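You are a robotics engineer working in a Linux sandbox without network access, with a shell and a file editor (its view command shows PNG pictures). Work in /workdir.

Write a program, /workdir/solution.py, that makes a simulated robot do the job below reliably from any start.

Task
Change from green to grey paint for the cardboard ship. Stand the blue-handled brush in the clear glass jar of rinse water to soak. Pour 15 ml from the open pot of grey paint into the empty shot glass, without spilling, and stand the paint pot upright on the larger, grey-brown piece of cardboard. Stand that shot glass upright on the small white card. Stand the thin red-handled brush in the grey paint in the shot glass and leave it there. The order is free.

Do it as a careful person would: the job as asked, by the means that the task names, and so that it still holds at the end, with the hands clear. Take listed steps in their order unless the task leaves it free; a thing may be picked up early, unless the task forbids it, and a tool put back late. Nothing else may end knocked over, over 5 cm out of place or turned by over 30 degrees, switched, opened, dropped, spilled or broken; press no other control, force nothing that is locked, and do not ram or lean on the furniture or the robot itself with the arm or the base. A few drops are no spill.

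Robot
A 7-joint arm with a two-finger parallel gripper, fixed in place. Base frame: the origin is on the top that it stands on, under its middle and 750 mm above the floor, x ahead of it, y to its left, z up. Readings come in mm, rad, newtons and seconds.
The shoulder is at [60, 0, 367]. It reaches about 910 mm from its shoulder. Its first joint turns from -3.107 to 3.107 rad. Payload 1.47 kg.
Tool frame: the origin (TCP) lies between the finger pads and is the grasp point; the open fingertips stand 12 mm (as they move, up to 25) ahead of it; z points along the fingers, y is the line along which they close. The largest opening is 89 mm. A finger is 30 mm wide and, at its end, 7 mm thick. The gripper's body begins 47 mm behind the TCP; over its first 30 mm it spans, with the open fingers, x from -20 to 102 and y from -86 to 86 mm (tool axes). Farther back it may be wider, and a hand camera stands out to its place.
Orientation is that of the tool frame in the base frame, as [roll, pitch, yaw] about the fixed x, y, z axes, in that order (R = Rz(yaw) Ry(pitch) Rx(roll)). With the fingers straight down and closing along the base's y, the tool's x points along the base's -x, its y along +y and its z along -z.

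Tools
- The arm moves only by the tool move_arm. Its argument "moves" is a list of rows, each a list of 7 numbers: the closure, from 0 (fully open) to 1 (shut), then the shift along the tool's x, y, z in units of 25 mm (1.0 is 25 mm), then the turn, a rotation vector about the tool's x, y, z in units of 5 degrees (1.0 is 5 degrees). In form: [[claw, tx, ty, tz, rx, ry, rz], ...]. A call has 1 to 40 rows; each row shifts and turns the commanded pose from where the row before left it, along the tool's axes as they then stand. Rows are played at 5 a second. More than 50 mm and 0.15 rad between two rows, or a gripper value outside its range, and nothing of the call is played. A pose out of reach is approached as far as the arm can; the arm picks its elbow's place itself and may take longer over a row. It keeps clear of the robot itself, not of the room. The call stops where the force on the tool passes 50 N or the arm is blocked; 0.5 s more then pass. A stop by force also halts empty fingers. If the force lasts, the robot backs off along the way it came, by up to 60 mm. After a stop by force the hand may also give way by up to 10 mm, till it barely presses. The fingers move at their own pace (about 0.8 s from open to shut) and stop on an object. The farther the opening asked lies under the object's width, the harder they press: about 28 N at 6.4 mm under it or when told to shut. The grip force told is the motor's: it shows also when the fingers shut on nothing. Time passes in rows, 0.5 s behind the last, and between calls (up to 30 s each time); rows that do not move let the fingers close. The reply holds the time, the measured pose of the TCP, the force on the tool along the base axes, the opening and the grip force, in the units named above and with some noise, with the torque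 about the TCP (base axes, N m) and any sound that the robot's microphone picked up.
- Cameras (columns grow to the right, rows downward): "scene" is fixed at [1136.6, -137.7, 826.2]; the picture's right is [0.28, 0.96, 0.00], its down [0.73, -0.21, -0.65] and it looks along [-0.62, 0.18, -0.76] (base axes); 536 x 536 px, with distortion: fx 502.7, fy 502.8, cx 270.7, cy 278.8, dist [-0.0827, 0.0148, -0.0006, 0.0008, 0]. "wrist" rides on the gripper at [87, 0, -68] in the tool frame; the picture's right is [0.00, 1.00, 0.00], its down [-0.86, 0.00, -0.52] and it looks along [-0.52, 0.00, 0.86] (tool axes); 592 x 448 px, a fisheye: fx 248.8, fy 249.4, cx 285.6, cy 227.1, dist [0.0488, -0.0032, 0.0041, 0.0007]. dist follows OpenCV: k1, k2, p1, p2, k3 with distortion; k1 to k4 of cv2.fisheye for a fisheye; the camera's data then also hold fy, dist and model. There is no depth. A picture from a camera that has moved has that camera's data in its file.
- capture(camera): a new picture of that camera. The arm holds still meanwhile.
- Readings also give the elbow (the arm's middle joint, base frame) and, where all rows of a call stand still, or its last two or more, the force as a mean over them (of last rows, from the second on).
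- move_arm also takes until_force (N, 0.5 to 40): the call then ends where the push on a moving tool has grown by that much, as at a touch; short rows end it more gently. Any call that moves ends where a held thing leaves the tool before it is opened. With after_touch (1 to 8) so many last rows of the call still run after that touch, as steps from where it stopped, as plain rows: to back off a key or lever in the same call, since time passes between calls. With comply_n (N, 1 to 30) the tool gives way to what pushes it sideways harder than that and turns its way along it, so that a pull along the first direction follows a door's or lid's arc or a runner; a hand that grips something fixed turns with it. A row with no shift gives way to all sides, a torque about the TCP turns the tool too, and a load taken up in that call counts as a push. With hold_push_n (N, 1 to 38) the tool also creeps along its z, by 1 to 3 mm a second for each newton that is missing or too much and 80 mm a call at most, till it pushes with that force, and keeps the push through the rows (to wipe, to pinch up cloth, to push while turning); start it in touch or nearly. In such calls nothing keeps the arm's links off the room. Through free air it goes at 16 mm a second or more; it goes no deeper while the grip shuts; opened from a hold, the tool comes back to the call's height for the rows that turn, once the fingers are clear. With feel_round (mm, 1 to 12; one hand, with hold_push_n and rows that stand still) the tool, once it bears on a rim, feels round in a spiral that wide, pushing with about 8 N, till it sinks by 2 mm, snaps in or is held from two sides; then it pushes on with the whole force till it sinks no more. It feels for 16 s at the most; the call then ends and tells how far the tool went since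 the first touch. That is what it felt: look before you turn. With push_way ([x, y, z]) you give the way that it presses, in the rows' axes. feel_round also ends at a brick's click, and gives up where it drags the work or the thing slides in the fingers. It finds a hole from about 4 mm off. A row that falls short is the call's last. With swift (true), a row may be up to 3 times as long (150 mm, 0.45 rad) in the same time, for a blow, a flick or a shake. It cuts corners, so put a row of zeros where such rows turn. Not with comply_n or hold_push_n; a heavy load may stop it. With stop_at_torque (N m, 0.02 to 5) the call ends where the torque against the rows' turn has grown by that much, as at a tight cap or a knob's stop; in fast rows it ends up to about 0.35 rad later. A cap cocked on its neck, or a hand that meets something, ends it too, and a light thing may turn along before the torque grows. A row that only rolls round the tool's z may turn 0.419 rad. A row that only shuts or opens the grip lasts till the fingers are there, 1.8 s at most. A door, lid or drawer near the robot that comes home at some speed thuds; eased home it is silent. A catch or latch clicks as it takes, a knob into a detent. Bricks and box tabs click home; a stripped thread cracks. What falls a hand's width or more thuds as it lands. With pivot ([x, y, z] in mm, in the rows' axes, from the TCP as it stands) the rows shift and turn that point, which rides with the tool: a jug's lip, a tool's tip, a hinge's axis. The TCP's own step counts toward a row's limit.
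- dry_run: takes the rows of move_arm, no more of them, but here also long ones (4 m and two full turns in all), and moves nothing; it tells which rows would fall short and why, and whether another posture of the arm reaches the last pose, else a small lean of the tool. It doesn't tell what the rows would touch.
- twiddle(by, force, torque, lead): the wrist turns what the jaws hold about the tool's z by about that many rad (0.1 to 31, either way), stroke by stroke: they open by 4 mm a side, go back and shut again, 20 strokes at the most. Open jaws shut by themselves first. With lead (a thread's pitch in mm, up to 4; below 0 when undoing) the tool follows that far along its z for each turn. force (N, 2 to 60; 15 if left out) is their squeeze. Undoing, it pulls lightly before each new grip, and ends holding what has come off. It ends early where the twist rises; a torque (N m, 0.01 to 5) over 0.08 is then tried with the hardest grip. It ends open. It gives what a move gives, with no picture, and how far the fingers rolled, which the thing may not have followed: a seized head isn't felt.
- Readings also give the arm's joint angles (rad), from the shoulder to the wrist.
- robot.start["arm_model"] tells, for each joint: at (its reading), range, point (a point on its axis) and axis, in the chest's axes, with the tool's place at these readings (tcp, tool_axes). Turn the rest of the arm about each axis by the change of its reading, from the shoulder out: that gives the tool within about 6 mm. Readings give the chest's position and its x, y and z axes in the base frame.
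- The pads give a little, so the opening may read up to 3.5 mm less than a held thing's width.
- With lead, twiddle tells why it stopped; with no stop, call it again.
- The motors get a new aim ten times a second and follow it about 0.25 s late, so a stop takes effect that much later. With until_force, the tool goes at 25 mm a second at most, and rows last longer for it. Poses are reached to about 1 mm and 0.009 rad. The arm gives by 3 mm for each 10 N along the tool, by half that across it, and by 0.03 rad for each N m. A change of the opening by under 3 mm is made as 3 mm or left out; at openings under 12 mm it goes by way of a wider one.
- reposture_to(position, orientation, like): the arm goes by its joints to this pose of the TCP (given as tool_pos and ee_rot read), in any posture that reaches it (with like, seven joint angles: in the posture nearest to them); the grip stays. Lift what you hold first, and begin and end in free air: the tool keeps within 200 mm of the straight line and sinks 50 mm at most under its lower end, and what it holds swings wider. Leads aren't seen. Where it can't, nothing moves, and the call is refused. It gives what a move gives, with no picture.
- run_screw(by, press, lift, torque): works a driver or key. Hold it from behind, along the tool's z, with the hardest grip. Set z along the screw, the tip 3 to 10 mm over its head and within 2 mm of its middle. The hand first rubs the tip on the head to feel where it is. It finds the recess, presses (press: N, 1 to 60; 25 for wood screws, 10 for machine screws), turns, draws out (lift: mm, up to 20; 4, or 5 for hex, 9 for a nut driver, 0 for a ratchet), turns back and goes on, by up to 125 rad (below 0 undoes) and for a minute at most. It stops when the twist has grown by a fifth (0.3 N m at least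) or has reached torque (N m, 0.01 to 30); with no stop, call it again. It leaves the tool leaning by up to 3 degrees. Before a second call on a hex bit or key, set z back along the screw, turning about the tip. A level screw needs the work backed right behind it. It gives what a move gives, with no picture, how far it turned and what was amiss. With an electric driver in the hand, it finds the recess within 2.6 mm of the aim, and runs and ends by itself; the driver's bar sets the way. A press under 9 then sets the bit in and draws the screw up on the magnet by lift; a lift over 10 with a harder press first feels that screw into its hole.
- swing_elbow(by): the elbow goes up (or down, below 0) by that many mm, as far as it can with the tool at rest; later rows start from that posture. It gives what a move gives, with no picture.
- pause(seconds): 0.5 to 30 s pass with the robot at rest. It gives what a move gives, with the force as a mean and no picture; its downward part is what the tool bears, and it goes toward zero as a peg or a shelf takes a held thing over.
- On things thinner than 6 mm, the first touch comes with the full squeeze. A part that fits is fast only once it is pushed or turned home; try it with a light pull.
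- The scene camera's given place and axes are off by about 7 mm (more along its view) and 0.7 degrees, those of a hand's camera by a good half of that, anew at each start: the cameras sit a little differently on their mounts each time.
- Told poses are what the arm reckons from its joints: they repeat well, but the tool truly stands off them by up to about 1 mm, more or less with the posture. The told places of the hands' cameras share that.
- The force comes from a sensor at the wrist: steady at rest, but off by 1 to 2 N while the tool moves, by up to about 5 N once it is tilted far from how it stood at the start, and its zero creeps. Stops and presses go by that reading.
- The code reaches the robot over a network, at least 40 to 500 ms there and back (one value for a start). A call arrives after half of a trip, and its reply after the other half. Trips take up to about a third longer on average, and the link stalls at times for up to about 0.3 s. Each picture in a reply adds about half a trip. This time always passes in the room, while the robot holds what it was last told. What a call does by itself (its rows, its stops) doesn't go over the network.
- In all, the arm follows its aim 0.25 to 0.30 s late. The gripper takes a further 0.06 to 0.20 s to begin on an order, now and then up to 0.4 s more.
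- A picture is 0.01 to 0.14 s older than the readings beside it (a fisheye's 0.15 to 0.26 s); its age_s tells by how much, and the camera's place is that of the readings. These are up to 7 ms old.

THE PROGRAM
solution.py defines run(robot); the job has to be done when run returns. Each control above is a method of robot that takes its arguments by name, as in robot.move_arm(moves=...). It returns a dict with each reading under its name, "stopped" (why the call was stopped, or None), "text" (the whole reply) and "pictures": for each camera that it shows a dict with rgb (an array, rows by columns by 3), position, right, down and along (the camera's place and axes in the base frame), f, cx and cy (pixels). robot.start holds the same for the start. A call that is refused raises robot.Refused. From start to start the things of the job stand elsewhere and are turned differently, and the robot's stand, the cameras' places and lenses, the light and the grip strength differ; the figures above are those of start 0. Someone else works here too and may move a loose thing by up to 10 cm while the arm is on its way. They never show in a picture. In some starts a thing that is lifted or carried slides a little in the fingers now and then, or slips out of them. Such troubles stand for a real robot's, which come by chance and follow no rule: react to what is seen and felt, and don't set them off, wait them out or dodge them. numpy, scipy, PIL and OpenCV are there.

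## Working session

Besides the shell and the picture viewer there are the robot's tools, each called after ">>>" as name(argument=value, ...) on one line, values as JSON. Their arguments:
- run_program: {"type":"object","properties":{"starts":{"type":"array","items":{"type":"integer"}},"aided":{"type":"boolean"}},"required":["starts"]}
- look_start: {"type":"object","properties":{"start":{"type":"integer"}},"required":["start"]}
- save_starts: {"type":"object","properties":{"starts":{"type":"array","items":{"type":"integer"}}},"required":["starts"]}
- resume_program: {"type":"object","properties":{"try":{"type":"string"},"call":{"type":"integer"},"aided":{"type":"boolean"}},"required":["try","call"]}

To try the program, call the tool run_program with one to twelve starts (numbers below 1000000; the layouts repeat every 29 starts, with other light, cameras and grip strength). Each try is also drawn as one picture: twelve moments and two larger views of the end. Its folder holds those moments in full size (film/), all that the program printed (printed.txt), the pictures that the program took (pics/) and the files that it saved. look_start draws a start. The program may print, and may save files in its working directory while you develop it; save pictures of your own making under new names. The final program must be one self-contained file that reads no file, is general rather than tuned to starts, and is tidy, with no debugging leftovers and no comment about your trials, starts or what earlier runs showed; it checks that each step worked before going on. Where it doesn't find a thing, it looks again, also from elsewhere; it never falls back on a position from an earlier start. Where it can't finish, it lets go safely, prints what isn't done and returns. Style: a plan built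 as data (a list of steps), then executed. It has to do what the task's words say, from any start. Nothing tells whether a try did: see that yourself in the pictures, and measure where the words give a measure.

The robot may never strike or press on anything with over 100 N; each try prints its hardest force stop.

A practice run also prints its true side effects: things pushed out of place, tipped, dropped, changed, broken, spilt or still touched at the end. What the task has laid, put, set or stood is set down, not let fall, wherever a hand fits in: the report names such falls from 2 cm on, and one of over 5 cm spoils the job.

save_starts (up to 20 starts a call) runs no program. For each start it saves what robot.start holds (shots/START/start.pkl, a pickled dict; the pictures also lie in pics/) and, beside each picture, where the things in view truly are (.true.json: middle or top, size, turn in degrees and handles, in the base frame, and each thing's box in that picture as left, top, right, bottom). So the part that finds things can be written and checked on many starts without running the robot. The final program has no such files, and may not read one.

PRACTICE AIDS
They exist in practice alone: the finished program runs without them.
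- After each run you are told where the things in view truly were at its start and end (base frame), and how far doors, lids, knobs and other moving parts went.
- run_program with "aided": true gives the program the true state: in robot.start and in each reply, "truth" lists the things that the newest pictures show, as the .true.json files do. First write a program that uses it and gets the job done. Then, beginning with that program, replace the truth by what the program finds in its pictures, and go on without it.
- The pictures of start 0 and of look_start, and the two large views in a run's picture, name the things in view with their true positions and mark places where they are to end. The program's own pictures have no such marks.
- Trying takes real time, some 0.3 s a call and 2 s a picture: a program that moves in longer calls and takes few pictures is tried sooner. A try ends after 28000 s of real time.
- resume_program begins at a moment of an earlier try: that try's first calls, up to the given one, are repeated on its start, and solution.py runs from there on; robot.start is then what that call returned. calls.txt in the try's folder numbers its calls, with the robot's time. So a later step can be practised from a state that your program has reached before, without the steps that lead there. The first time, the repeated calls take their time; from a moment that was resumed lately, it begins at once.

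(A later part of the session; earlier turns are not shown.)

```bash
cd /workdir; sed -n 1,420p solution.py
```

```text
"""Changes from green to grey paint: pours 15 ml, puts the pot and the glass in their places and stands both brushes.

The hand's camera finds the things, maps what else is on the desk, and checks each step. PLAN, at the end, lists the steps.
Lengths are in mm, and places are in the base frame unless the tool frame is named.
"""
from dataclasses import dataclass, replace

import cv2
import numpy as np
from scipy import ndimage, optimize
from scipy.spatial import cKDTree
from scipy.spatial.transform import Rotation

DEG = np.pi / 180
UP = np.array([0.0, 0.0, 1.0])
SHOULDER = np.array([60.0, 0.0, 367.0])
OPENING = 89.0                              # of the fingers, at the most
MOUNT = np.array([87.0, 0.0, -68.0])        # the hand's camera in the tool frame, until it is measured
SURVEY_HEIGHT = 305.0                       # of the tool while it looks over the desk
CELL = 7.0                                  # of the map of the desk
STAND = (-160, -130, 60), (150, 255, 125)   # corners of a box around the plate that carries the arm
REACH = 649.0                               # of the wrist, from the shoulder
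PAD = 15.0                                  # half the width of a finger
LIP = 17.5                                  # radius of the pot's pouring edge
PAST = 4.0                                  # how far the lip is held past the middle of the glass
STEEP = 12 * DEG                            # the lean of a brush on its way into a vessel
RELEASE = 50.0                              # the opening that lets a standing brush go
SURE = 0.3                                  # the least score of a sighting that is trusted
UNREACHED = 1000.0                          # the cost of a way that the arm cannot follow
GENTLE = 8.0                                # mm a row when an open vessel is lifted
ATTEMPTS = 10                               # at a step, before it is given up
REST, FIRST_TILT, STEEPEST = 35, 50, 90     # tilts of the pot over the glass, in degrees
DOSES = np.array([                          # ml missing, hold (s), tilt added, and more of it for so short a hold
    (0.75, 0.0, 0.7, 7.3), (1.5, 0.0, 1.3, 7.3), (3.5, 0.4, 2.5, 5.0), (6.5, 1.4, 4.5, 2.0), (12.0, 3.0, 10.0, 0.0)])


# ---------------------------------------------------------------- the things of the job (mm)

@dataclass(frozen=True, eq=False)
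class Vessel:
    name: str
    radius: float       # widest outer radius
    top: float          # height of the rim
    rim: float          # radius of the line that the rim shows in a picture
    mouth: float        # inner radius at the rim
    floor: float        # height of the inner floor
    floor_radius: float
    gape: float = 80.0  # the opening with which the hand comes to it
    play: float = 9.0   # how far it may slide in the fingers before it is taken anew


@dataclass(frozen=True)
class Sheet:
    name: str
    length: float
    width: float
    top: float


@dataclass(frozen=True)
class Brush:
    name: str
    length: float
    head: float         # bristles and ferrule
    radius: float
    channel: int        # the colour of the handle: 0 red, 2 blue
    pinches: tuple      # where it may be taken, from the tip
    gape: float
    margin: float       # how far it is kept from the wall of the vessel that it is stood in
    play: float = 16.0


POT = Vessel("grey paint pot", 22.0, 50.0, 17.8, 17.0, 2.0, 20.0)
GLASS = Vessel("shot glass", 21.3, 50.0, 19.3, 18.6, 8.0, 14.25)
JAR = Vessel("rinse jar", 32.0, 85.0, 27.5, 26.0, 4.0, 27.0)
CARDBOARD = Sheet("cardboard", 150.0, 90.0, 3.0)
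CARD = Sheet("white card", 110.0, 70.0, 2.0)
RED = Brush("red brush", 188.0, 51.0, 3.0, 0, (100, 113, 128, 150), 20.0, 3.7)
BLUE = Brush("blue brush", 253.0, 51.0, 4.0, 2, (140, 155, 168), 22.0, 7.5)
THINGS = (CARDBOARD, CARD, POT, JAR, GLASS, RED, BLUE)


@dataclass
class Sighting:
    centre: np.ndarray  # on the desk
    heading: float      # of a sheet's long side, or towards a brush's bristles
    score: float


# ---------------------------------------------------------------- geometry

def unit(v):
    return v / np.linalg.norm(v, axis=-1, keepdims=True)


def turn(vector):
    """Rotation matrices of rotation vectors."""
    vector = np.asarray(vector, float)
    return Rotation.from_rotvec(vector.reshape(-1, 3)).as_matrix().reshape(vector.shape + (3,))


def turn_between(a, b):
    """Rotation vectors, in base axes, that take the orientations a to b."""
    m = b @ np.swapaxes(a, -1, -2)
    return Rotation.from_matrix(m.reshape(-1, 3, 3)).as_rotvec().reshape(m.shape[:-1])


def wrap(angle):
    return (angle + np.pi) % (2 * np.pi) - np.pi


def level(heading):
    """Horizontal unit vectors."""
    heading = np.asarray(heading, float)
    return np.stack([np.cos(heading), np.sin(heading), np.zeros_like(heading)], -1)


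def at(xy, z):
    return np.array([xy[0], xy[1], z], float)


def bearing(p):
    """Direction of a place as seen from the shoulder."""
    return np.arctan2(p[..., 1] - SHOULDER[1], p[..., 0] - SHOULDER[0])


def span(p):
    """Horizontal distance of a place from the shoulder."""
    return np.hypot(p[..., 0] - SHOULDER[0], p[..., 1] - SHOULDER[1])


def polar(radius, heading, z):
    return at(SHOULDER, z) + np.asarray(radius)[..., None] * level(heading)


def facing(heading, pitch):
    """Tool orientation that points along heading, pitch below level, with the camera on top."""
    heading, pitch = np.broadcast_arrays(np.asarray(heading, float), np.asarray(pitch, float))
    s, c = np.sin(pitch)[..., None], np.cos(pitch)[..., None]
    x, z = s * level(heading) + c * UP, c * level(heading) - s * UP
    return np.stack([x, np.cross(z, x), z], -1)


def combinations(*values):
    return np.stack(np.meshgrid(*values), -1).reshape(-1, len(values))


def offsets(steps, counts):
    """All combinations of up to so many steps either way."""
    return combinations(*[step * np.arange(-count, count + 1) for step, count in zip(steps, counts)])


def fingertip(width):
    """How far the fingertips stand ahead of the TCP."""
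    return np.interp(width, [0, 22, 44, 67, OPENING], [25, 24.5, 22.5, 18.5, 12])


# ---------------------------------------------------------------- pictures

class View:
    """A picture together with the camera that took it."""

    def __init__(self, picture, p, frame, width, mount):
        self.p, self.frame, self.width = p, frame, width
        self.rgb = np.asarray(picture["rgb"], np.float32)
        u, _, v = np.linalg.svd(np.array([picture["right"], picture["down"], picture["along"]], float))
        self.axes = u @ v
        self.focus = np.array([picture["f"], picture.get("fy", picture["f"])])
        self.middle = np.array([picture["cx"], picture["cy"]])
        self.dist = np.array(picture["dist"], float)
        self.log = np.log(cv2.GaussianBlur(self.rgb, (0, 0), 0.7) + 8)
        red, green, blue = np.moveaxis(self.log, -1, 0)
        yellow = green - blue - 0.6 * np.abs(red - green - 0.1)
        plain = (yellow > 0.22) & (green > 3.5)
        self.wood = yellow / (np.percentile(yellow[plain], 60) if plain.sum() > 500 else 0.36)
        self.wood_shade = np.median(self.rgb[plain, 1]) if plain.sum() > 500 else 130.0
        self.green, self.red = green - np.maximum(red, blue), red - np.maximum(green, blue)
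        self.seat(mount)

    def project(self, points):
        q = (np.asarray(points, float) - self.place) @ self.axes.T
        r = np.hypot(q[..., 0], q[..., 1]) + 1e-9
        t = np.arctan2(r, q[..., 2])
        gain = t * np.polyval([*self.dist[3::-1], 1], t * t) / r
        uv = q[..., :2] * gain[..., None] * self.focus + self.middle
        uv[t > 1.1] = -1000
        return uv

    def hide(self, low, high):
        """Marks a box, given in the tool's axes, as blocking the sight."""
        ticks = [np.linspace(a, b, 6) for a, b in zip(low, high)]
        uv = self.project(self.p + np.stack(np.meshgrid(*ticks), -1).reshape(-1, 3) @ self.frame.T)
        uv = uv[uv[:, 0] > -999]
        if len(uv) > 2:
            cv2.fillConvexPoly(self.clear, cv2.convexHull(uv.round().astype(np.int32)), 0)

    def seat(self, mount):
        """Sets the camera's place on the hand, and masks the hand in the picture."""
        self.place = self.p + self.frame @ mount
        self.clear = np.ones(self.rgb.shape[:2], np.float32)
        self.clear[int(self.project([self.p + self.frame @ (22, 0, -40.5)])[0, 1]):] = 0
        half, tip = self.width / 2, fingertip(self.width)
        for s in (1, -1):
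            self.hide((-17, s * (half - 1), tip - 38), (17, s * (half + 12), tip + 2))
            self.hide((-18, s * half, tip - 60), (20, s * (half + 24), tip - 34))
            self.hide((-16, s * half, tip - 75), (20, s * (half + 45), tip - 54))

    def read(self, points, *layers):
        """The layers' values at points in space, followed by where those points are in sight."""
        uv = self.project(points).astype(np.float32)
        shape, count = uv.shape[:-1], uv.size // 2
        flat = np.resize(uv, (-(-count // 1024), 1024, 2))
        values = []
        for layer in layers + (self.clear,):
            taken = cv2.remap(layer, flat, None, cv2.INTER_LINEAR)
            values.append(taken.reshape((-1,) + layer.shape[2:])[:count].reshape(shape + layer.shape[2:]))
        return (*values[:-1], values[-1] > 0.99)


def lattice(centre, half, step, z):
    """A square of points at one height; rows run along x and columns along y."""
    ticks = np.arange(-half, half + step / 2, step)
    x, y = np.meshgrid(centre[0] + ticks, centre[1] + ticks, indexing="ij")
    return np.stack([x, y, np.full_like(x, z)], -1)


def camera_mount(views):
    """Where the camera truly sits in the tool frame, from the outline of the open fingers."""
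    view = views[-1]
    bright = np.minimum(np.max([view.rgb.mean(2) for view in views], 0), np.float32(90))
    edge, outward, half = [], [], view.width / 2 + 0.7
    for s in (1, -1):
        for run_, normal in (([(x, s * half, 12) for x in np.linspace(-12, 11, 12)], (0, -0.7 * s, 0.7)),
                             ([(-15, s * half, z) for z in np.linspace(-16, 9, 12)], (-0.7, -0.7 * s, 0)),
                             ([(15, s * (half + y), 12) for y in np.linspace(3, 5.5, 8)], (0.7, 0, 0.7)),
                             ([(15, s * (half + 7), z) for z in np.linspace(1, 9, 6)], (0.7, 0.7 * s, 0))):
            edge += run_
            outward += [normal] * len(run_)
    edge, outward = view.p + np.array(edge) @ view.frame.T, np.array(outward) @ view.frame.T
    best = np.zeros(3)
    for step, count, gap in ((1.5, 9, 1.5), (0.5, 4, 0.7), (0.15, 5, 0.4)):
        ticks = step * np.arange(-count, count + 1)
        shifts = best + np.stack(np.meshgrid(ticks, ticks, ticks), -1).reshape(-1, 3)
        seen = edge - (shifts @ view.axes)[:, None]
        contrast = view.read(seen + gap * outward, bright)[0] - view.read(seen - gap * outward, bright)[0]
        best = shifts[np.argmax(contrast.mean(1))]
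    return (view.place + best @ view.axes - view.p) @ view.frame


# ---------------------------------------------------------------- finding things

def disc(radius):
    size = 2 * max(1, int(round(radius))) + 1
    return cv2.getStructuringElement(cv2.MORPH_ELLIPSE, (size, size))


def ring_kernel(radius, step):
    ticks = step * np.arange(-int(radius / step) - 2, int(radius / step) + 3)
    kernel = np.maximum(0, 1 - np.abs(np.hypot(ticks[:, None], ticks) - radius) / step)
    return (kernel / kernel.sum()).astype(np.float32)


def smear(image, kernel):
    return cv2.filter2D(np.asarray(image, np.float32), -1, kernel, borderType=cv2.BORDER_CONSTANT)


def ramp(value, low, high):
    return np.clip((value - low) / (high - low), 0, 1)


def fuse(views, grid, evidence, reach=480):
    """The mean over the views of evidence(view, grid) -> (values, seen); near views count more."""
    total, weights = np.zeros((2,) + grid.shape[:2], np.float32)
    for view in views:
        distance = np.linalg.norm(grid[..., :2] - view.place[:2], axis=-1)
        near = distance < reach
        if near.sum() < 100:
            continue
        box = ndimage.find_objects(near.astype(np.int8))[0]
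        values, seen = evidence(view, grid[box])
        weight = seen * np.maximum(1 - distance[box] / reach, 0)
        total[box] += weight * values
        weights[box] += weight
    return total / np.maximum(weights, 0.3), weights > 0.1


def vessel_evidence(thing, step, slack):
    """Scores places by a thin rim of the vessel's size, bright for the pot and dark for glass, and by what is under it."""
    def evidence(view, grid):
        shade, seen = view.read(grid + thing.top * UP, view.log[..., 1].copy())
        hat = cv2.MORPH_TOPHAT if thing is POT else cv2.MORPH_BLACKHAT
        line = ramp(cv2.morphologyEx(shade, hat, disc(4.5 / step)), 0.03, 0.22) * seen
        on, inner, outer = (ring_kernel(thing.rim + d, step) for d in (0, -6, 7))
        shown = smear(seen, on)
        rim = smear(line, on) / np.maximum(shown, 0.5) - 0.5 * (smear(line, inner) + smear(line, outer))
        rim = cv2.dilate(rim, disc(slack / step))
        green, red, wood, _ = view.read(grid + 0.4 * thing.top * UP, view.green, view.red, view.wood)
        core = disc(0.45 * thing.radius / step) / disc(0.45 * thing.radius / step).sum()
        if thing is POT:
            body = smear(ramp(wood, 0.6, 0.3) * ramp(green, 0.2, 0.08) * ramp(red, 0.5, 0.3), core) ** 2
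        elif thing is GLASS:
            capped = view.read(grid + thing.top * UP, view.red)[0]
            body = smear(ramp(green, 0.3, 0.15) * ramp(capped, 0.5, 0.35), core) ** 2
        else:
            body = smear(ramp(green, -0.08, 0.06), core)
        bright = ramp(shade - np.log(view.wood_shade + 8), -1.2, -0.8)
        lit = smear(bright * seen, outer) / np.maximum(smear(seen, outer), 0.3)
        return np.maximum(rim, 0) * body * lit ** 2, shown > 0.55
    return evidence


def rim_contrast(thing, view, shade, centres, around):
    """How clearly a rim shows around each of the centres."""
    sign = 1 if thing is POT else -1
    rings = [centres[:, None] + (thing.rim + d) * around for d in (0, -2.2, 2.4)]
    (on, seen), (inner, _), (outer, clear) = (view.read(ring, shade) for ring in rings)
    line = np.minimum(sign * (on - inner), sign * (on - outer) + 0.1)
    return (np.clip(line, 0, 0.7) * (seen & clear)).mean(1)


def centre_rim(thing, view, centre):
    """The rim's centre from one near picture, to a fraction of a millimetre."""
    shade, around = np.log(view.rgb.mean(2) + 25), level(np.arange(0, 360, 6) * DEG)
    for step, count in ((0.7, 6), (0.15, 5)):
        centres = lattice(centre, step * count, step, centre[2]).reshape(-1, 3)
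        centre = centres[np.argmax(rim_contrast(thing, view, shade, centres + thing.top * UP, around))]
    return centre


def find_vessel(thing, views, known, half, step, may_hold):
    grid = lattice(known.centre, half + 2 * thing.radius, step, known.centre[2])
    score = fuse(views, grid, vessel_evidence(thing, step, 4 if len(views) > 1 else 1))[0] * may_hold(thing, grid)
    score = cv2.GaussianBlur(score, (0, 0), 0.7) * (np.abs(grid - known.centre).max(-1) <= half)
    best = np.unravel_index(np.argmax(score), score.shape)
    return Sighting(centre_rim(thing, views[0], grid[best]) if len(views) == 1 else grid[best], 0.0, float(score[best]))


def box_kernel(length, width, heading, step):
    """How far each cell of a kernel lies outside a rectangle."""
    reach = int(np.hypot(length, width) / 2 / step) + 1
    ticks = step * np.arange(-reach, reach + 1)
    along = ticks[:, None] * np.cos(heading) + ticks * np.sin(heading)
    across = ticks * np.cos(heading) - ticks[:, None] * np.sin(heading)
    return np.maximum(np.abs(along) - length / 2, np.abs(across) - width / 2)


def find_sheet(thing, views, known, half, step, may_hold):
    """A rectangle of the sheet's size that is plain and not wood, with wood around it."""
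    step = 2.25 * step
    grid = lattice(known.centre, half + thing.length / 2, step, thing.top)

    def woody(view, points):
        wood, seen = view.read(points, view.wood)
        return ramp(wood, 0.3, 0.7), seen

    def papery(view, points):
        log, wood, seen = view.read(points, view.log, view.wood)
        rough = cv2.morphologyEx(log[..., 1], cv2.MORPH_GRADIENT, disc(1))
        pale = log[..., 1] - np.log(view.wood_shade + 8)
        tone = ramp(pale, -0.1, 0.1) if thing is CARD else ramp(pale, -1.3, -0.9)
        return ramp(wood, 0.7, 0.45) * ramp(rough, 0.22, 0.1) * tone, seen

    (wood, seen), (paper, _) = fuse(views, grid, woody), fuse(views, grid, papery)
    best, possible = Sighting(known.centre, 0.0, -1.0), may_hold(thing, grid)
    for heading in np.arange(0, 180, 5) * DEG:
        beyond = box_kernel(thing.length + 24, thing.width + 24, heading, step) + 12
        parts = [part / part.sum() for part in (beyond < -4, (beyond > -9) & (beyond < 0), (beyond > 0) & (beyond < 9))]
        filled = smear(paper, parts[0]) / np.maximum(smear(seen, parts[0]), 0.7)
        border = (smear(wood, parts[2]) / np.maximum(smear(seen, parts[2]), 0.6)
                  - smear(wood, parts[1]) / np.maximum(smear(seen, parts[1]), 0.6))
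        score = filled * border * possible
        peak = np.unravel_index(np.argmax(score), score.shape)
        if score[peak] > best.score:
            best = Sighting(at(grid[peak], 0), heading, float(score[peak]))
    return best


def handle_hue(thing, view):
    """How far the colour of the brush's handle stands out over the other two."""
    return view.log[..., thing.channel] - np.maximum(view.log[..., 1], view.log[..., 2 - thing.channel])


def find_brush(thing, views, known, half, step, may_hold):
    """A thin line of the handle's colour and length, with the head at one end and nothing at the other."""
    grid = lattice(known.centre, half + thing.length / 2, step, thing.radius)

    def coloured(view, points):
        tint, sight = view.read(points, ramp(handle_hue(thing, view), 0.25, 0.6))
        return cv2.dilate(tint, disc(1)) if len(views) > 1 else tint, sight

    def darker(view, points):
        log, wood, sight = view.read(points, view.log, view.wood)
        dark = cv2.morphologyEx(log[..., 1], cv2.MORPH_BLACKHAT, disc(9 / step))
        plain = cv2.morphologyEx(wood, cv2.MORPH_BLACKHAT, disc(9 / step))
        return np.maximum(ramp(dark, 0.15, 0.45), ramp(plain, 0.15, 0.5)), sight

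    (colour, seen), (head, _) = fuse(views, grid, coloured), fuse(views, grid, darker)

    def sample(layer, points):
        return ndimage.map_coordinates(layer, np.moveaxis((points - grid[0, 0])[..., :2] / step, -1, 0), order=1)

    thin = colour - cv2.morphologyEx(colour, cv2.MORPH_OPEN, disc(10 / step))
    labels, _ = ndimage.label((thin > 0.3) & may_hold(thing, grid), np.ones((3, 3)))
    best = Sighting(known.centre, 0.0, 0.0)
    for label in np.flatnonzero(np.bincount(labels.ravel()) * step ** 2 > 100)[1:]:
        points = grid[labels == label]
        for _ in range(3):
            middle = points.mean(0)
            axis = np.linalg.svd(points - middle, full_matrices=False)[2][0]
            away = grid - middle
            beside = np.abs(away @ np.cross(UP, axis)) < thing.radius + 3
            points = grid[beside & (thin > 0.3) & (np.abs(away @ axis) < thing.length - thing.head)]
        for way in (axis, -axis):
            along = np.arange(-thing.length - 20, thing.length + 20, 1.0)
            line = middle + along[:, None] * way
            handle, length = int(thing.length - thing.head), int(thing.length)
            on = sample(seen.astype(np.float32), line)
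            tint, mark = sample(thin, line), sample(head, line) * (1 - sample(colour, line))
            fit = (np.correlate((2 * tint - 0.8) * on, np.r_[-np.ones(10), np.ones(handle), -np.ones(length - handle + 10)])
                   + np.correlate(2 * mark * on, np.r_[-np.ones(10), np.zeros(handle), np.ones(length - handle), -np.ones(10)]))
```

```bash
cd /workdir; sed -n 420,830p solution.py
```

```text
                   + np.correlate(2 * mark * on, np.r_[-np.ones(10), np.zeros(handle), np.ones(length - handle), -np.ones(10)]))
            first = int(np.argmax(fit))
            reversed_ = known.score >= SURE and way @ level(known.heading) < 0
            score = fit[first] / (1.2 * handle + 2.8 * thing.head + 16) - 0.35 * reversed_
            if score > best.score and tint[first + 10:first + 10 + handle].mean() > 0.35:
                best = Sighting(at(line[first + 10] + (thing.length - 1) / 2 * way, 0), np.arctan2(way[1], way[0]), score)
    return best


def find(thing, views, known, half, step, may_hold):
    """The best sighting of the thing within half of where it is known or thought to be."""
    finder = {Vessel: find_vessel, Sheet: find_sheet, Brush: find_brush}[type(thing)]
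    return finder(thing, views, known, half, step, may_hold)


# ---------------------------------------------------------------- the paint in the glass

def bore(z):
    """The inner radius of the glass at a height."""
    return np.interp(z, (GLASS.floor, GLASS.top), (GLASS.floor_radius, GLASS.mouth))


def millilitres(z):
    low, high = GLASS.floor_radius, bore(z)
    return np.pi / 3000 * (z - GLASS.floor) * (low * low + low * high + high * high)


def paint_level(view, centre):
    """The height at which a disc as wide as the glass best fits the grey seen through its mouth, and how well."""
    heights = np.arange(GLASS.floor + 2, GLASS.top - 3, 0.25)
    shifts = lattice((0, 0), 0.6, 0.3, 0).reshape(-1, 1, 1, 3)
    around = level(np.arange(0, 360, 5) * DEG)
    edge = centre + shifts + heights[:, None, None] * UP + (bore(heights) - 0.3)[:, None, None] * around
    sight = view.place - edge
    through = edge + sight * ((centre[2] + GLASS.top - edge[..., 2]) / sight[..., 2])[..., None] - centre
    grey = (view.rgb[..., 2] - view.rgb[..., 0]) / (cv2.blur(view.rgb.mean(2), (9, 9)) + 10)
    (inner, _), (outer, seen) = (view.read(edge + d * around, cv2.GaussianBlur(grey, (0, 0), 0.6)) for d in (-0.7, 0.7))
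    seen &= np.hypot(through[..., 0], through[..., 1]) < GLASS.mouth - 2
    score = ((inner - outer) * seen).sum(-1) / np.maximum(seen.sum(-1), 20) * (1 - 0.25 * (shifts[..., 0, :] ** 2).sum(-1))
    best = np.unravel_index(np.argmax(score), score.shape)
    return heights[best[1]], score[best]


# ---------------------------------------------------------------- the arm

class Chain:
    """The arm's kinematics, for many postures at once."""

    def __init__(self, start):
        model, axes = start["arm_model"], np.array(start["chest axes"], float).T
        origin = np.array(start["chest position"], float)
        self.zero, self.limits = np.array(model["at"]), np.array(model["range"])
        self.points = np.array(model["point"]) @ axes.T + origin
        self.axes = unit(np.array(model["axis"]) @ axes.T)
        self.cross = np.array([np.cross(np.eye(3), axis) for axis in self.axes])
        self.tcp = axes @ np.array(model["tcp"]) + origin
        self.tool = axes @ np.array(model["tool_axes"]).T

    def forward(self, q):
        """Tool places and orientations, and a point and the direction of each joint's axis."""
        frame, shift = np.tile(np.eye(3), (len(q), 1, 1)), np.zeros((len(q), 3))
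        points, axes = [], []
        for point, axis, cross, angle in zip(self.points, self.axes, self.cross, (q - self.zero).T):
            points.append(frame @ point + shift)
            axes.append(frame @ axis)
            angle = angle[:, None, None]
            frame = frame @ (np.eye(3) + np.sin(angle) * cross + (1 - np.cos(angle)) * (cross @ cross))
            shift = points[-1] - frame @ point
        return frame @ self.tcp + shift, frame @ self.tool, np.stack(points, 1), np.stack(axes, 1)

    def pose(self, q):
        return [value[0] for value in self.forward(q[None])[:2]]

    @staticmethod
    def seed(p, frame, bend):
        """Elbow-up postures to start solving from, with the wrist bent one way or the other."""
        q = np.tile([0.0, 0.5, 0.0, 1.7, 0.0, 0.0, 0.0], (len(p), 1))
        q[:, 0], q[:, 5] = bearing(p - 247 * frame[:, :, 2]), 0.8 * bend
        side = np.cross(UP, level(q[:, 0]))
        q[:, 6] = np.arctan2(-np.sum(side * frame[:, :, 0], 1), -np.sum(side * frame[:, :, 1], 1))
        return q

    def settle(self, q, error, rounds, ease, before_round=None):
        """Damped least squares within the joints' ranges. error(p, frame) is a shift and a turn, nan where free."""
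        low, high = self.limits.T + [[0.08], [-0.08]]
        change = np.zeros_like(q)
        for _ in range(rounds):
            q = before_round(q) if before_round else q
            p, frame, points, axes = self.forward(q)
            miss = error(p, frame) / (300, 300, 300, 1, 1, 1)
            jacobian = np.concatenate([np.cross(axes, p[:, None] - points) / 300, axes], 2) * ~np.isnan(miss[:, None])
            miss = np.nan_to_num(miss)
            weighted = jacobian * (ease * np.clip(np.where(change > 0, high - q, q - low) / 0.1, 1e-3, 1))[..., None]
            gram = np.swapaxes(jacobian, 1, 2) @ weighted + 2e-4 * np.eye(6)
            change = (weighted @ np.linalg.solve(gram, miss[..., None]))[..., 0]
            change *= np.minimum(1, 0.35 / (np.abs(change).max(1, keepdims=True) + 1e-9))
            q = np.clip(q + change, low, high)
        return q, 300 * np.linalg.norm(miss, axis=1)

    def solve(self, p, frame, q, rounds=30):
        """Postures near q for the poses, and the miss of each in mm."""
        return self.settle(q, lambda now, now_frame: np.hstack([p - now, turn_between(now_frame, frame)]), rounds,
                           np.array([1, 1, 0.03, 1, 1, 1, 1]))

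    def bands(self, first, last, upright, count=17):
        """Short ways from postures to postures that hold the height, and keep an axis of the tool upright if one is given."""
        heights = np.linspace(self.forward(first)[0][:, 2], self.forward(last)[0][:, 2], count, axis=1).ravel()

        def tighten(q):
            q = q.reshape(len(first), count, 7)
            q[:, 0], q[:, -1] = first, last
            q[:, 1:-1] = (q[:, :-2] + q[:, 1:-1] + q[:, 2:]) / 3
            return q.reshape(-1, 7)

        def error(p, frame):
            miss = np.full((len(p), 6), np.nan)
            miss[:, 2] = heights - p[:, 2]
            if upright is not None:
                miss[:, 3:5] = np.cross(frame @ upright, UP)[:, :2]
            return miss

        q = np.linspace(first, last, count, axis=1).reshape(-1, 7)
        return self.settle(q, error, 40, np.array([1, 1, 0.1, 1, 1, 1, 1]), tighten)[0].reshape(len(first), count, 7)

    def corners(self, path):
        """As few of a path's postures as give nearly the same path when joined by straight lines."""
        run_ = np.r_[0, np.cumsum(np.linalg.norm(np.diff(path, axis=0), axis=1) + 1e-6)]
        p, frames, _, _ = self.forward(path)
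        short_p, short_frames, _, _ = self.forward(path[0] + (run_ / run_[-1])[:, None] * (path[-1] - path[0]))
        off = np.maximum(np.linalg.norm(p - short_p, axis=1) / 20,
                         np.linalg.norm(turn_between(frames, short_frames), axis=1) / 0.12)
        if len(path) > 2 and (off.max() > 1 or np.linalg.norm(p[-1] - p[0]) > 400):
            k = np.argmax(off) if off.max() > 1 else len(path) // 2
            return self.corners(path[:k + 1]) + self.corners(path[k:])
        return [path[-1]]


class Trouble(Exception):
    """A step did not work; it may be tried again."""


class Setback(Trouble):
    """Trouble that is worth only one more try, as when the arm has run into something."""


class Arm:
    """Moves the tool through poses given in the base frame, and takes pictures."""

    def __init__(self, robot):
        self.robot, self.chain = robot, Chain(robot.start)
        self.claw, self.mount, self.told_mounts = 0.0, MOUNT, []
        self.note(robot.start)
        self.aim = self.p, self.frame

    def note(self, reply):
        self.p = np.array(reply["tool_pos"], float)
        self.frame = Rotation.from_euler("xyz", reply["ee_rot"]).as_matrix()
        self.q = np.array(reply["joint angles"], float)
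        self.width = reply["gripper_width"]
        self.stopped = reply["stopped"]

    def arrived(self, p, frame, slack=3):
        """Whether the tool stands at the pose; the next rows start from it if so."""
        there = (not self.stopped and np.linalg.norm(self.p - p) < slack
                 and np.linalg.norm(turn_between(self.frame, frame)) < slack / 120)
        self.aim = (p, frame) if there else (self.p, self.frame)
        return there

    def rows(self, way, step, swing):
        """Rows of move_arm that lead straight from pose to pose, and the pose after each."""
        (p, frame), rows, poses = self.aim, [], []
        for goal, goal_frame in way:
            shift, spin = goal - p, turn_between(frame, goal_frame)
            count = int(max(np.linalg.norm(shift) / step, np.linalg.norm(spin) / swing, 0.01) + 0.999)
            for _ in range(count):
                row = [self.claw, *(shift @ frame / count / 25), *(spin @ frame / count / (5 * DEG))]
                rows.append([float(value) for value in row])
                p, frame = p + shift / count, turn(spin / count) @ frame
                poses.append((p, frame))
        return rows, poses

    def attempt(self, way, step=48, swing=0.14, **options):
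        """Goes along the poses; tells whether the last one was reached."""
        rows, poses = self.rows(way, step, swing)
        for first in range(0, len(rows), 40):
            self.note(self.robot.move_arm(moves=rows[first:first + 40], **options))
            if not self.arrived(*poses[min(first + 40, len(rows)) - 1]):
                return False
        return True

    def follow(self, way, step=48, swing=0.14, **options):
        if not self.attempt(way, step, swing, **options):
            raise Trouble(f"the arm stopped short ({self.stopped or 'out of reach'})")

    def go(self, p, frame=None, **options):
        self.follow([(p, self.aim[1] if frame is None else frame)], **options)

    def touch(self, p, force):
        """Creeps towards a place; tells whether something was met on the way."""
        self.attempt([(p, self.aim[1])], step=1.5, until_force=force)
        return bool(self.stopped)

    def swing_to(self, q, pose=None):
        """Goes by the joints to a posture; by way of rows where the arm will not."""
        p, frame = pose or self.chain.pose(q)
        try:
            self.note(self.robot.reposture_to(position=p.tolist(), like=q.tolist(),
                                              orientation=Rotation.from_matrix(frame).as_euler("xyz").tolist()))
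        except self.robot.Refused:
            between = self.chain.forward(np.linspace(self.q, q, 3 + int(np.abs(q - self.q).max() / 0.1))[1:-1])
            self.attempt([*zip(*between[:2]), (p, frame)], step=30)
        self.arrived(p, frame, 10)

    def travel(self, path, pose):
        """Follows a path of postures, which ends in the pose."""
        corners = self.chain.corners(path)
        for q in corners:
            before = self.q
            self.swing_to(q, pose if q is corners[-1] else None)
            if self.stopped and "left the tool" in self.stopped:
                raise Trouble("the load has slipped out of the fingers")
            if self.stopped:
                setback = Setback(f"the arm was stopped ({self.stopped})")
                self.swing_to(before)
                raise setback
        self.follow([pose])

    def open_to(self, width):
        self.claw = float(np.clip(1 - width / OPENING, 0, 1))
        self.note(self.robot.move_arm(moves=[[self.claw, 0, 0, 0, 0, 0, 0]] * 2))

    def look(self):
        picture = self.robot.capture(camera="wrist")["pictures"]["wrist"]
        self.told_mounts.append((picture["position"] - self.p) @ self.frame)
        p = picture["position"] - self.frame @ np.mean(self.told_mounts, 0)
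        return View(picture, p, self.frame, self.width, self.mount)


def desk_sector(views):
    """The bearings between which the far part of the desk lies."""
    bearings = np.arange(-110, 111) * DEG
    ring = polar(np.arange(720, 860, 10.0)[:, None], bearings, 0)
    votes = sum(seen & (wood > 0.7) for wood, seen in (view.read(ring, view.wood) for view in views))
    wood = ndimage.binary_opening((votes >= 2).mean(0) > 0.3, iterations=2)
    if not wood.any():
        raise Trouble("the desk is not in sight")
    return bearings[wood][[0, -1]]


def survey(arm, twist):
    """Pictures of the whole desk from high above it, and the bearing of its middle."""
    def look_from(radius, heading, pitch):
        p, frame = polar(radius, heading + twist, SURVEY_HEIGHT), facing(heading + twist, pitch * DEG)
        q, _ = arm.chain.solve(p[None], frame[None], arm.chain.seed(p[None], frame[None], 1))
        arm.travel(arm.chain.bands(arm.q[None], q, None)[0], (p, frame))
        return arm.look()

    side = 1 if bearing(arm.p) > 0 else -1
    views = [look_from(380, side * heading * DEG, 73) for heading in (72, 36, 0, -36, -72)]
    low, high = desk_sector(views)
    headings = low + (high - low) * np.array([0.15, 0.55, 0.95])[::side]
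    views += [look_from(540, heading, 62) for heading in headings]
    views += [look_from(700, heading, 58) for heading in headings[::-1]]
    views += [look_from(300, headings.mean() + side * heading * DEG, 86) for heading in (-22, 28)]
    arm.mount = camera_mount(views)
    for view in views:
        view.seat(arm.mount)
    return views, headings.mean()


# ---------------------------------------------------------------- the desk and what stands on it

def desk_top(grid, vote):
    """The rectangle that takes in the most votes for wood, and the heading of one of its sides."""
    best = np.zeros(vote.shape, bool), 0.0
    for heading in np.arange(0, 90) * DEG:
        strips = [np.ones(vote.shape, bool)] * 2
        for k in (0, 1, 0, 1):
            bins = ((grid - grid[0, 0]) @ level(heading + k * np.pi / 2) / CELL).astype(int)
            bins -= bins.min()
            total = np.cumsum(np.bincount(bins.ravel(), (vote * strips[1 - k]).ravel()))
            last = np.argmax(total - np.minimum.accumulate(total))
            strips[k] = (bins > np.argmin(total[:last + 1])) & (bins <= last)
        if vote[strips[0] & strips[1]].sum() > vote[best[0]].sum():
            best = strips[0] & strips[1], heading
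    return best


def wall(views, top, heading):
    """Points of the wall: it rises behind that edge of the desk beyond which the pictures show the most blue."""
    def blueness(points):
        return sum((seen & (log[:, 2] - log[:, 0] > 0.3)).sum() for log, seen in (view.read(points, view.log) for view in views))

    along = np.arange(-1000, 1001, 20.0)[:, None]
    edges = [((top @ out).max() * out + along * np.cross(UP, out), out) for out in level(heading + np.arange(4) * np.pi / 2)]
    edge, out = max(edges, key=lambda pair: blueness(pair[0] + 70 * pair[1]))
    return (edge + 10 * out + np.arange(0, 700, 25.0)[:, None, None] * UP).reshape(-1, 3)


def block(low, high, step=12):
    ticks = [np.linspace(a, b, int((b - a) / step) + 2) for a, b in zip(low, high)]
    return np.stack(np.meshgrid(*ticks), -1).reshape(-1, 3)


def tube(centre, radius, top):
    ring = centre + radius * level(np.arange(0, 360, 15) * DEG)
    return (ring + np.arange(top, 0, -8.0)[:, None, None] * UP).reshape(-1, 3)


def outside(thing, place, points):
    """How far points lie outside the footprint of a thing."""
    offset = points - place.centre
    if isinstance(thing, Vessel):
        return np.hypot(offset[..., 0], offset[..., 1]) - thing.radius
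    width = thing.width if isinstance(thing, Sheet) else 3 * thing.radius
    return np.maximum(np.abs(offset @ level(place.heading)) - thing.length / 2,
                      np.abs(offset @ level(place.heading + np.pi / 2)) - width / 2)


class Desk:
    """Where the things of the job are, and the room that is not known to be free."""

    def __init__(self, views, heading):
        self.centre = polar(400, heading, 0)
        self.grid = lattice(self.centre, 630, CELL, 0)
        self.heights = np.arange(0, 225, 8.0)
        wood, seen = fuse(views, self.grid, lambda view, points: view.read(points, np.float32(view.wood > 0.68)), 900)
        top, side = desk_top(self.grid, np.where(seen & (span(self.grid) > 300), wood - 0.35, 0.02))
        self.top = ndimage.binary_erosion(top)
        self.fixed = np.vstack([wall(views, self.grid[top], side), block(*STAND), tube(np.zeros(3), 70, 450)])
        self.solid = np.repeat(self.top[..., None], len(self.heights), 2)
        self.sightings = np.zeros(self.solid.shape, np.int16)
        self.accounted = np.zeros(self.top.shape, bool)
        self.places, self.standing, self.trees = {}, {}, {}
        for view in views:
            self.carve(view)

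    def carve(self, view):
        """Frees the room through which a picture shows the bare desk, or the red cap of the closed paint pot."""
        cells = np.nonzero(self.solid)
        heights, bare = self.heights[cells[2]], np.float32(view.wood > 0.68)
        low = np.maximum(bare, cv2.dilate(np.float32(view.red > 0.7), disc(4)))
        points = self.grid[cells[:2]] + heights[:, None] * UP
        bare, low, seen = view.read(points, cv2.erode(bare, disc(1)), cv2.erode(low, disc(1)))
        self.solid[cells] = ~(seen & (np.where(heights > POT.top + 10, low, bare) > 0.9))
        self.sightings[cells] += seen
        self.trees = {}

    def may_hold(self, thing, points):
        """Whether the thing can be at these points: on the desk before the robot, and not where another of its kind is."""
        cells = np.moveaxis((points - self.grid[0, 0])[..., :2] / CELL, -1, 0)
        free = ndimage.map_coordinates(self.top, cells, order=0) & (points @ unit(at(self.centre, 0)) > 90)
        for other, place in self.places.items():
            if type(other) is type(thing) and other is not thing and not isinstance(thing, Brush):
                free &= outside(other, place, points) > 8
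        return free

    def note(self, thing, place):
        if isinstance(thing, Vessel):
            place.centre[2] = sum(sheet.top for sheet in (CARD, CARDBOARD)
                                  if outside(sheet, self.places[sheet], place.centre) < 0)
        self.places[thing] = place
        self.accounted |= outside(thing, place, self.grid) < 14
        self.trees = {}

    def stand(self, brush, ends):
        self.standing[brush], self.trees = ends, {}

    def lose(self, thing, near):
        """Notes that the thing has to be searched for."""
        self.places[thing], self.trees = Sighting(at(near, 0), 0.0, 0.0), {}
        self.standing.pop(thing, None)

    def prune(self):
        """Frees the room that is no part of anything that rises from the desk, and the room of the things of the job."""
        self.solid &= ~self.accounted[..., None] & ((self.heights < 125) | (self.sightings >= 4))
        self.solid[..., 0] &= ndimage.binary_dilation(ndimage.binary_opening(self.solid[..., 0], np.ones((2, 2))))
        for k in range(1, len(self.heights)):
            below = self.solid[..., k - 1]
            self.solid[..., k] &= ndimage.binary_dilation(below) if k % 2 else below

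    def clutter(self):
        """Points of what else stands on the desk, with what pictures do not show: glass over paint, and the tips of masts."""
        cells = np.nonzero(self.solid & ~self.accounted[..., None])
        z = self.heights[cells[2]]
        points = self.grid[cells[:2]] + z[:, None] * UP
        glass, masts = points[z == 16], points[(z > 150) & (z < 190)]
        return np.vstack([points, masts + 40 * UP] + [glass + rise * UP for rise in (14, 24, 34)])

    def obstacles(self, *but):
        """A search tree of all that is in the way, but for the things named."""
        if but in self.trees:
            return self.trees[but]
        points = [self.fixed, self.clutter()]
        for thing, place in self.places.items():
            if thing in but or isinstance(thing, Sheet):
                continue
            if isinstance(thing, Vessel):
                points.append(tube(place.centre, thing.radius, thing.top))
            elif thing in self.standing:
                points.append(np.linspace(*self.standing[thing], 30))
            else:
                along = np.linspace(-0.5, 0.5, 30)[:, None] * thing.length * level(place.heading)
                points.append(at(place.centre, 2 * thing.radius) + along)
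        self.trees[but] = cKDTree(np.vstack(points), balanced_tree=False)
        return self.trees[but]


# ---------------------------------------------------------------- grips, and ways for the hand

@dataclass
```

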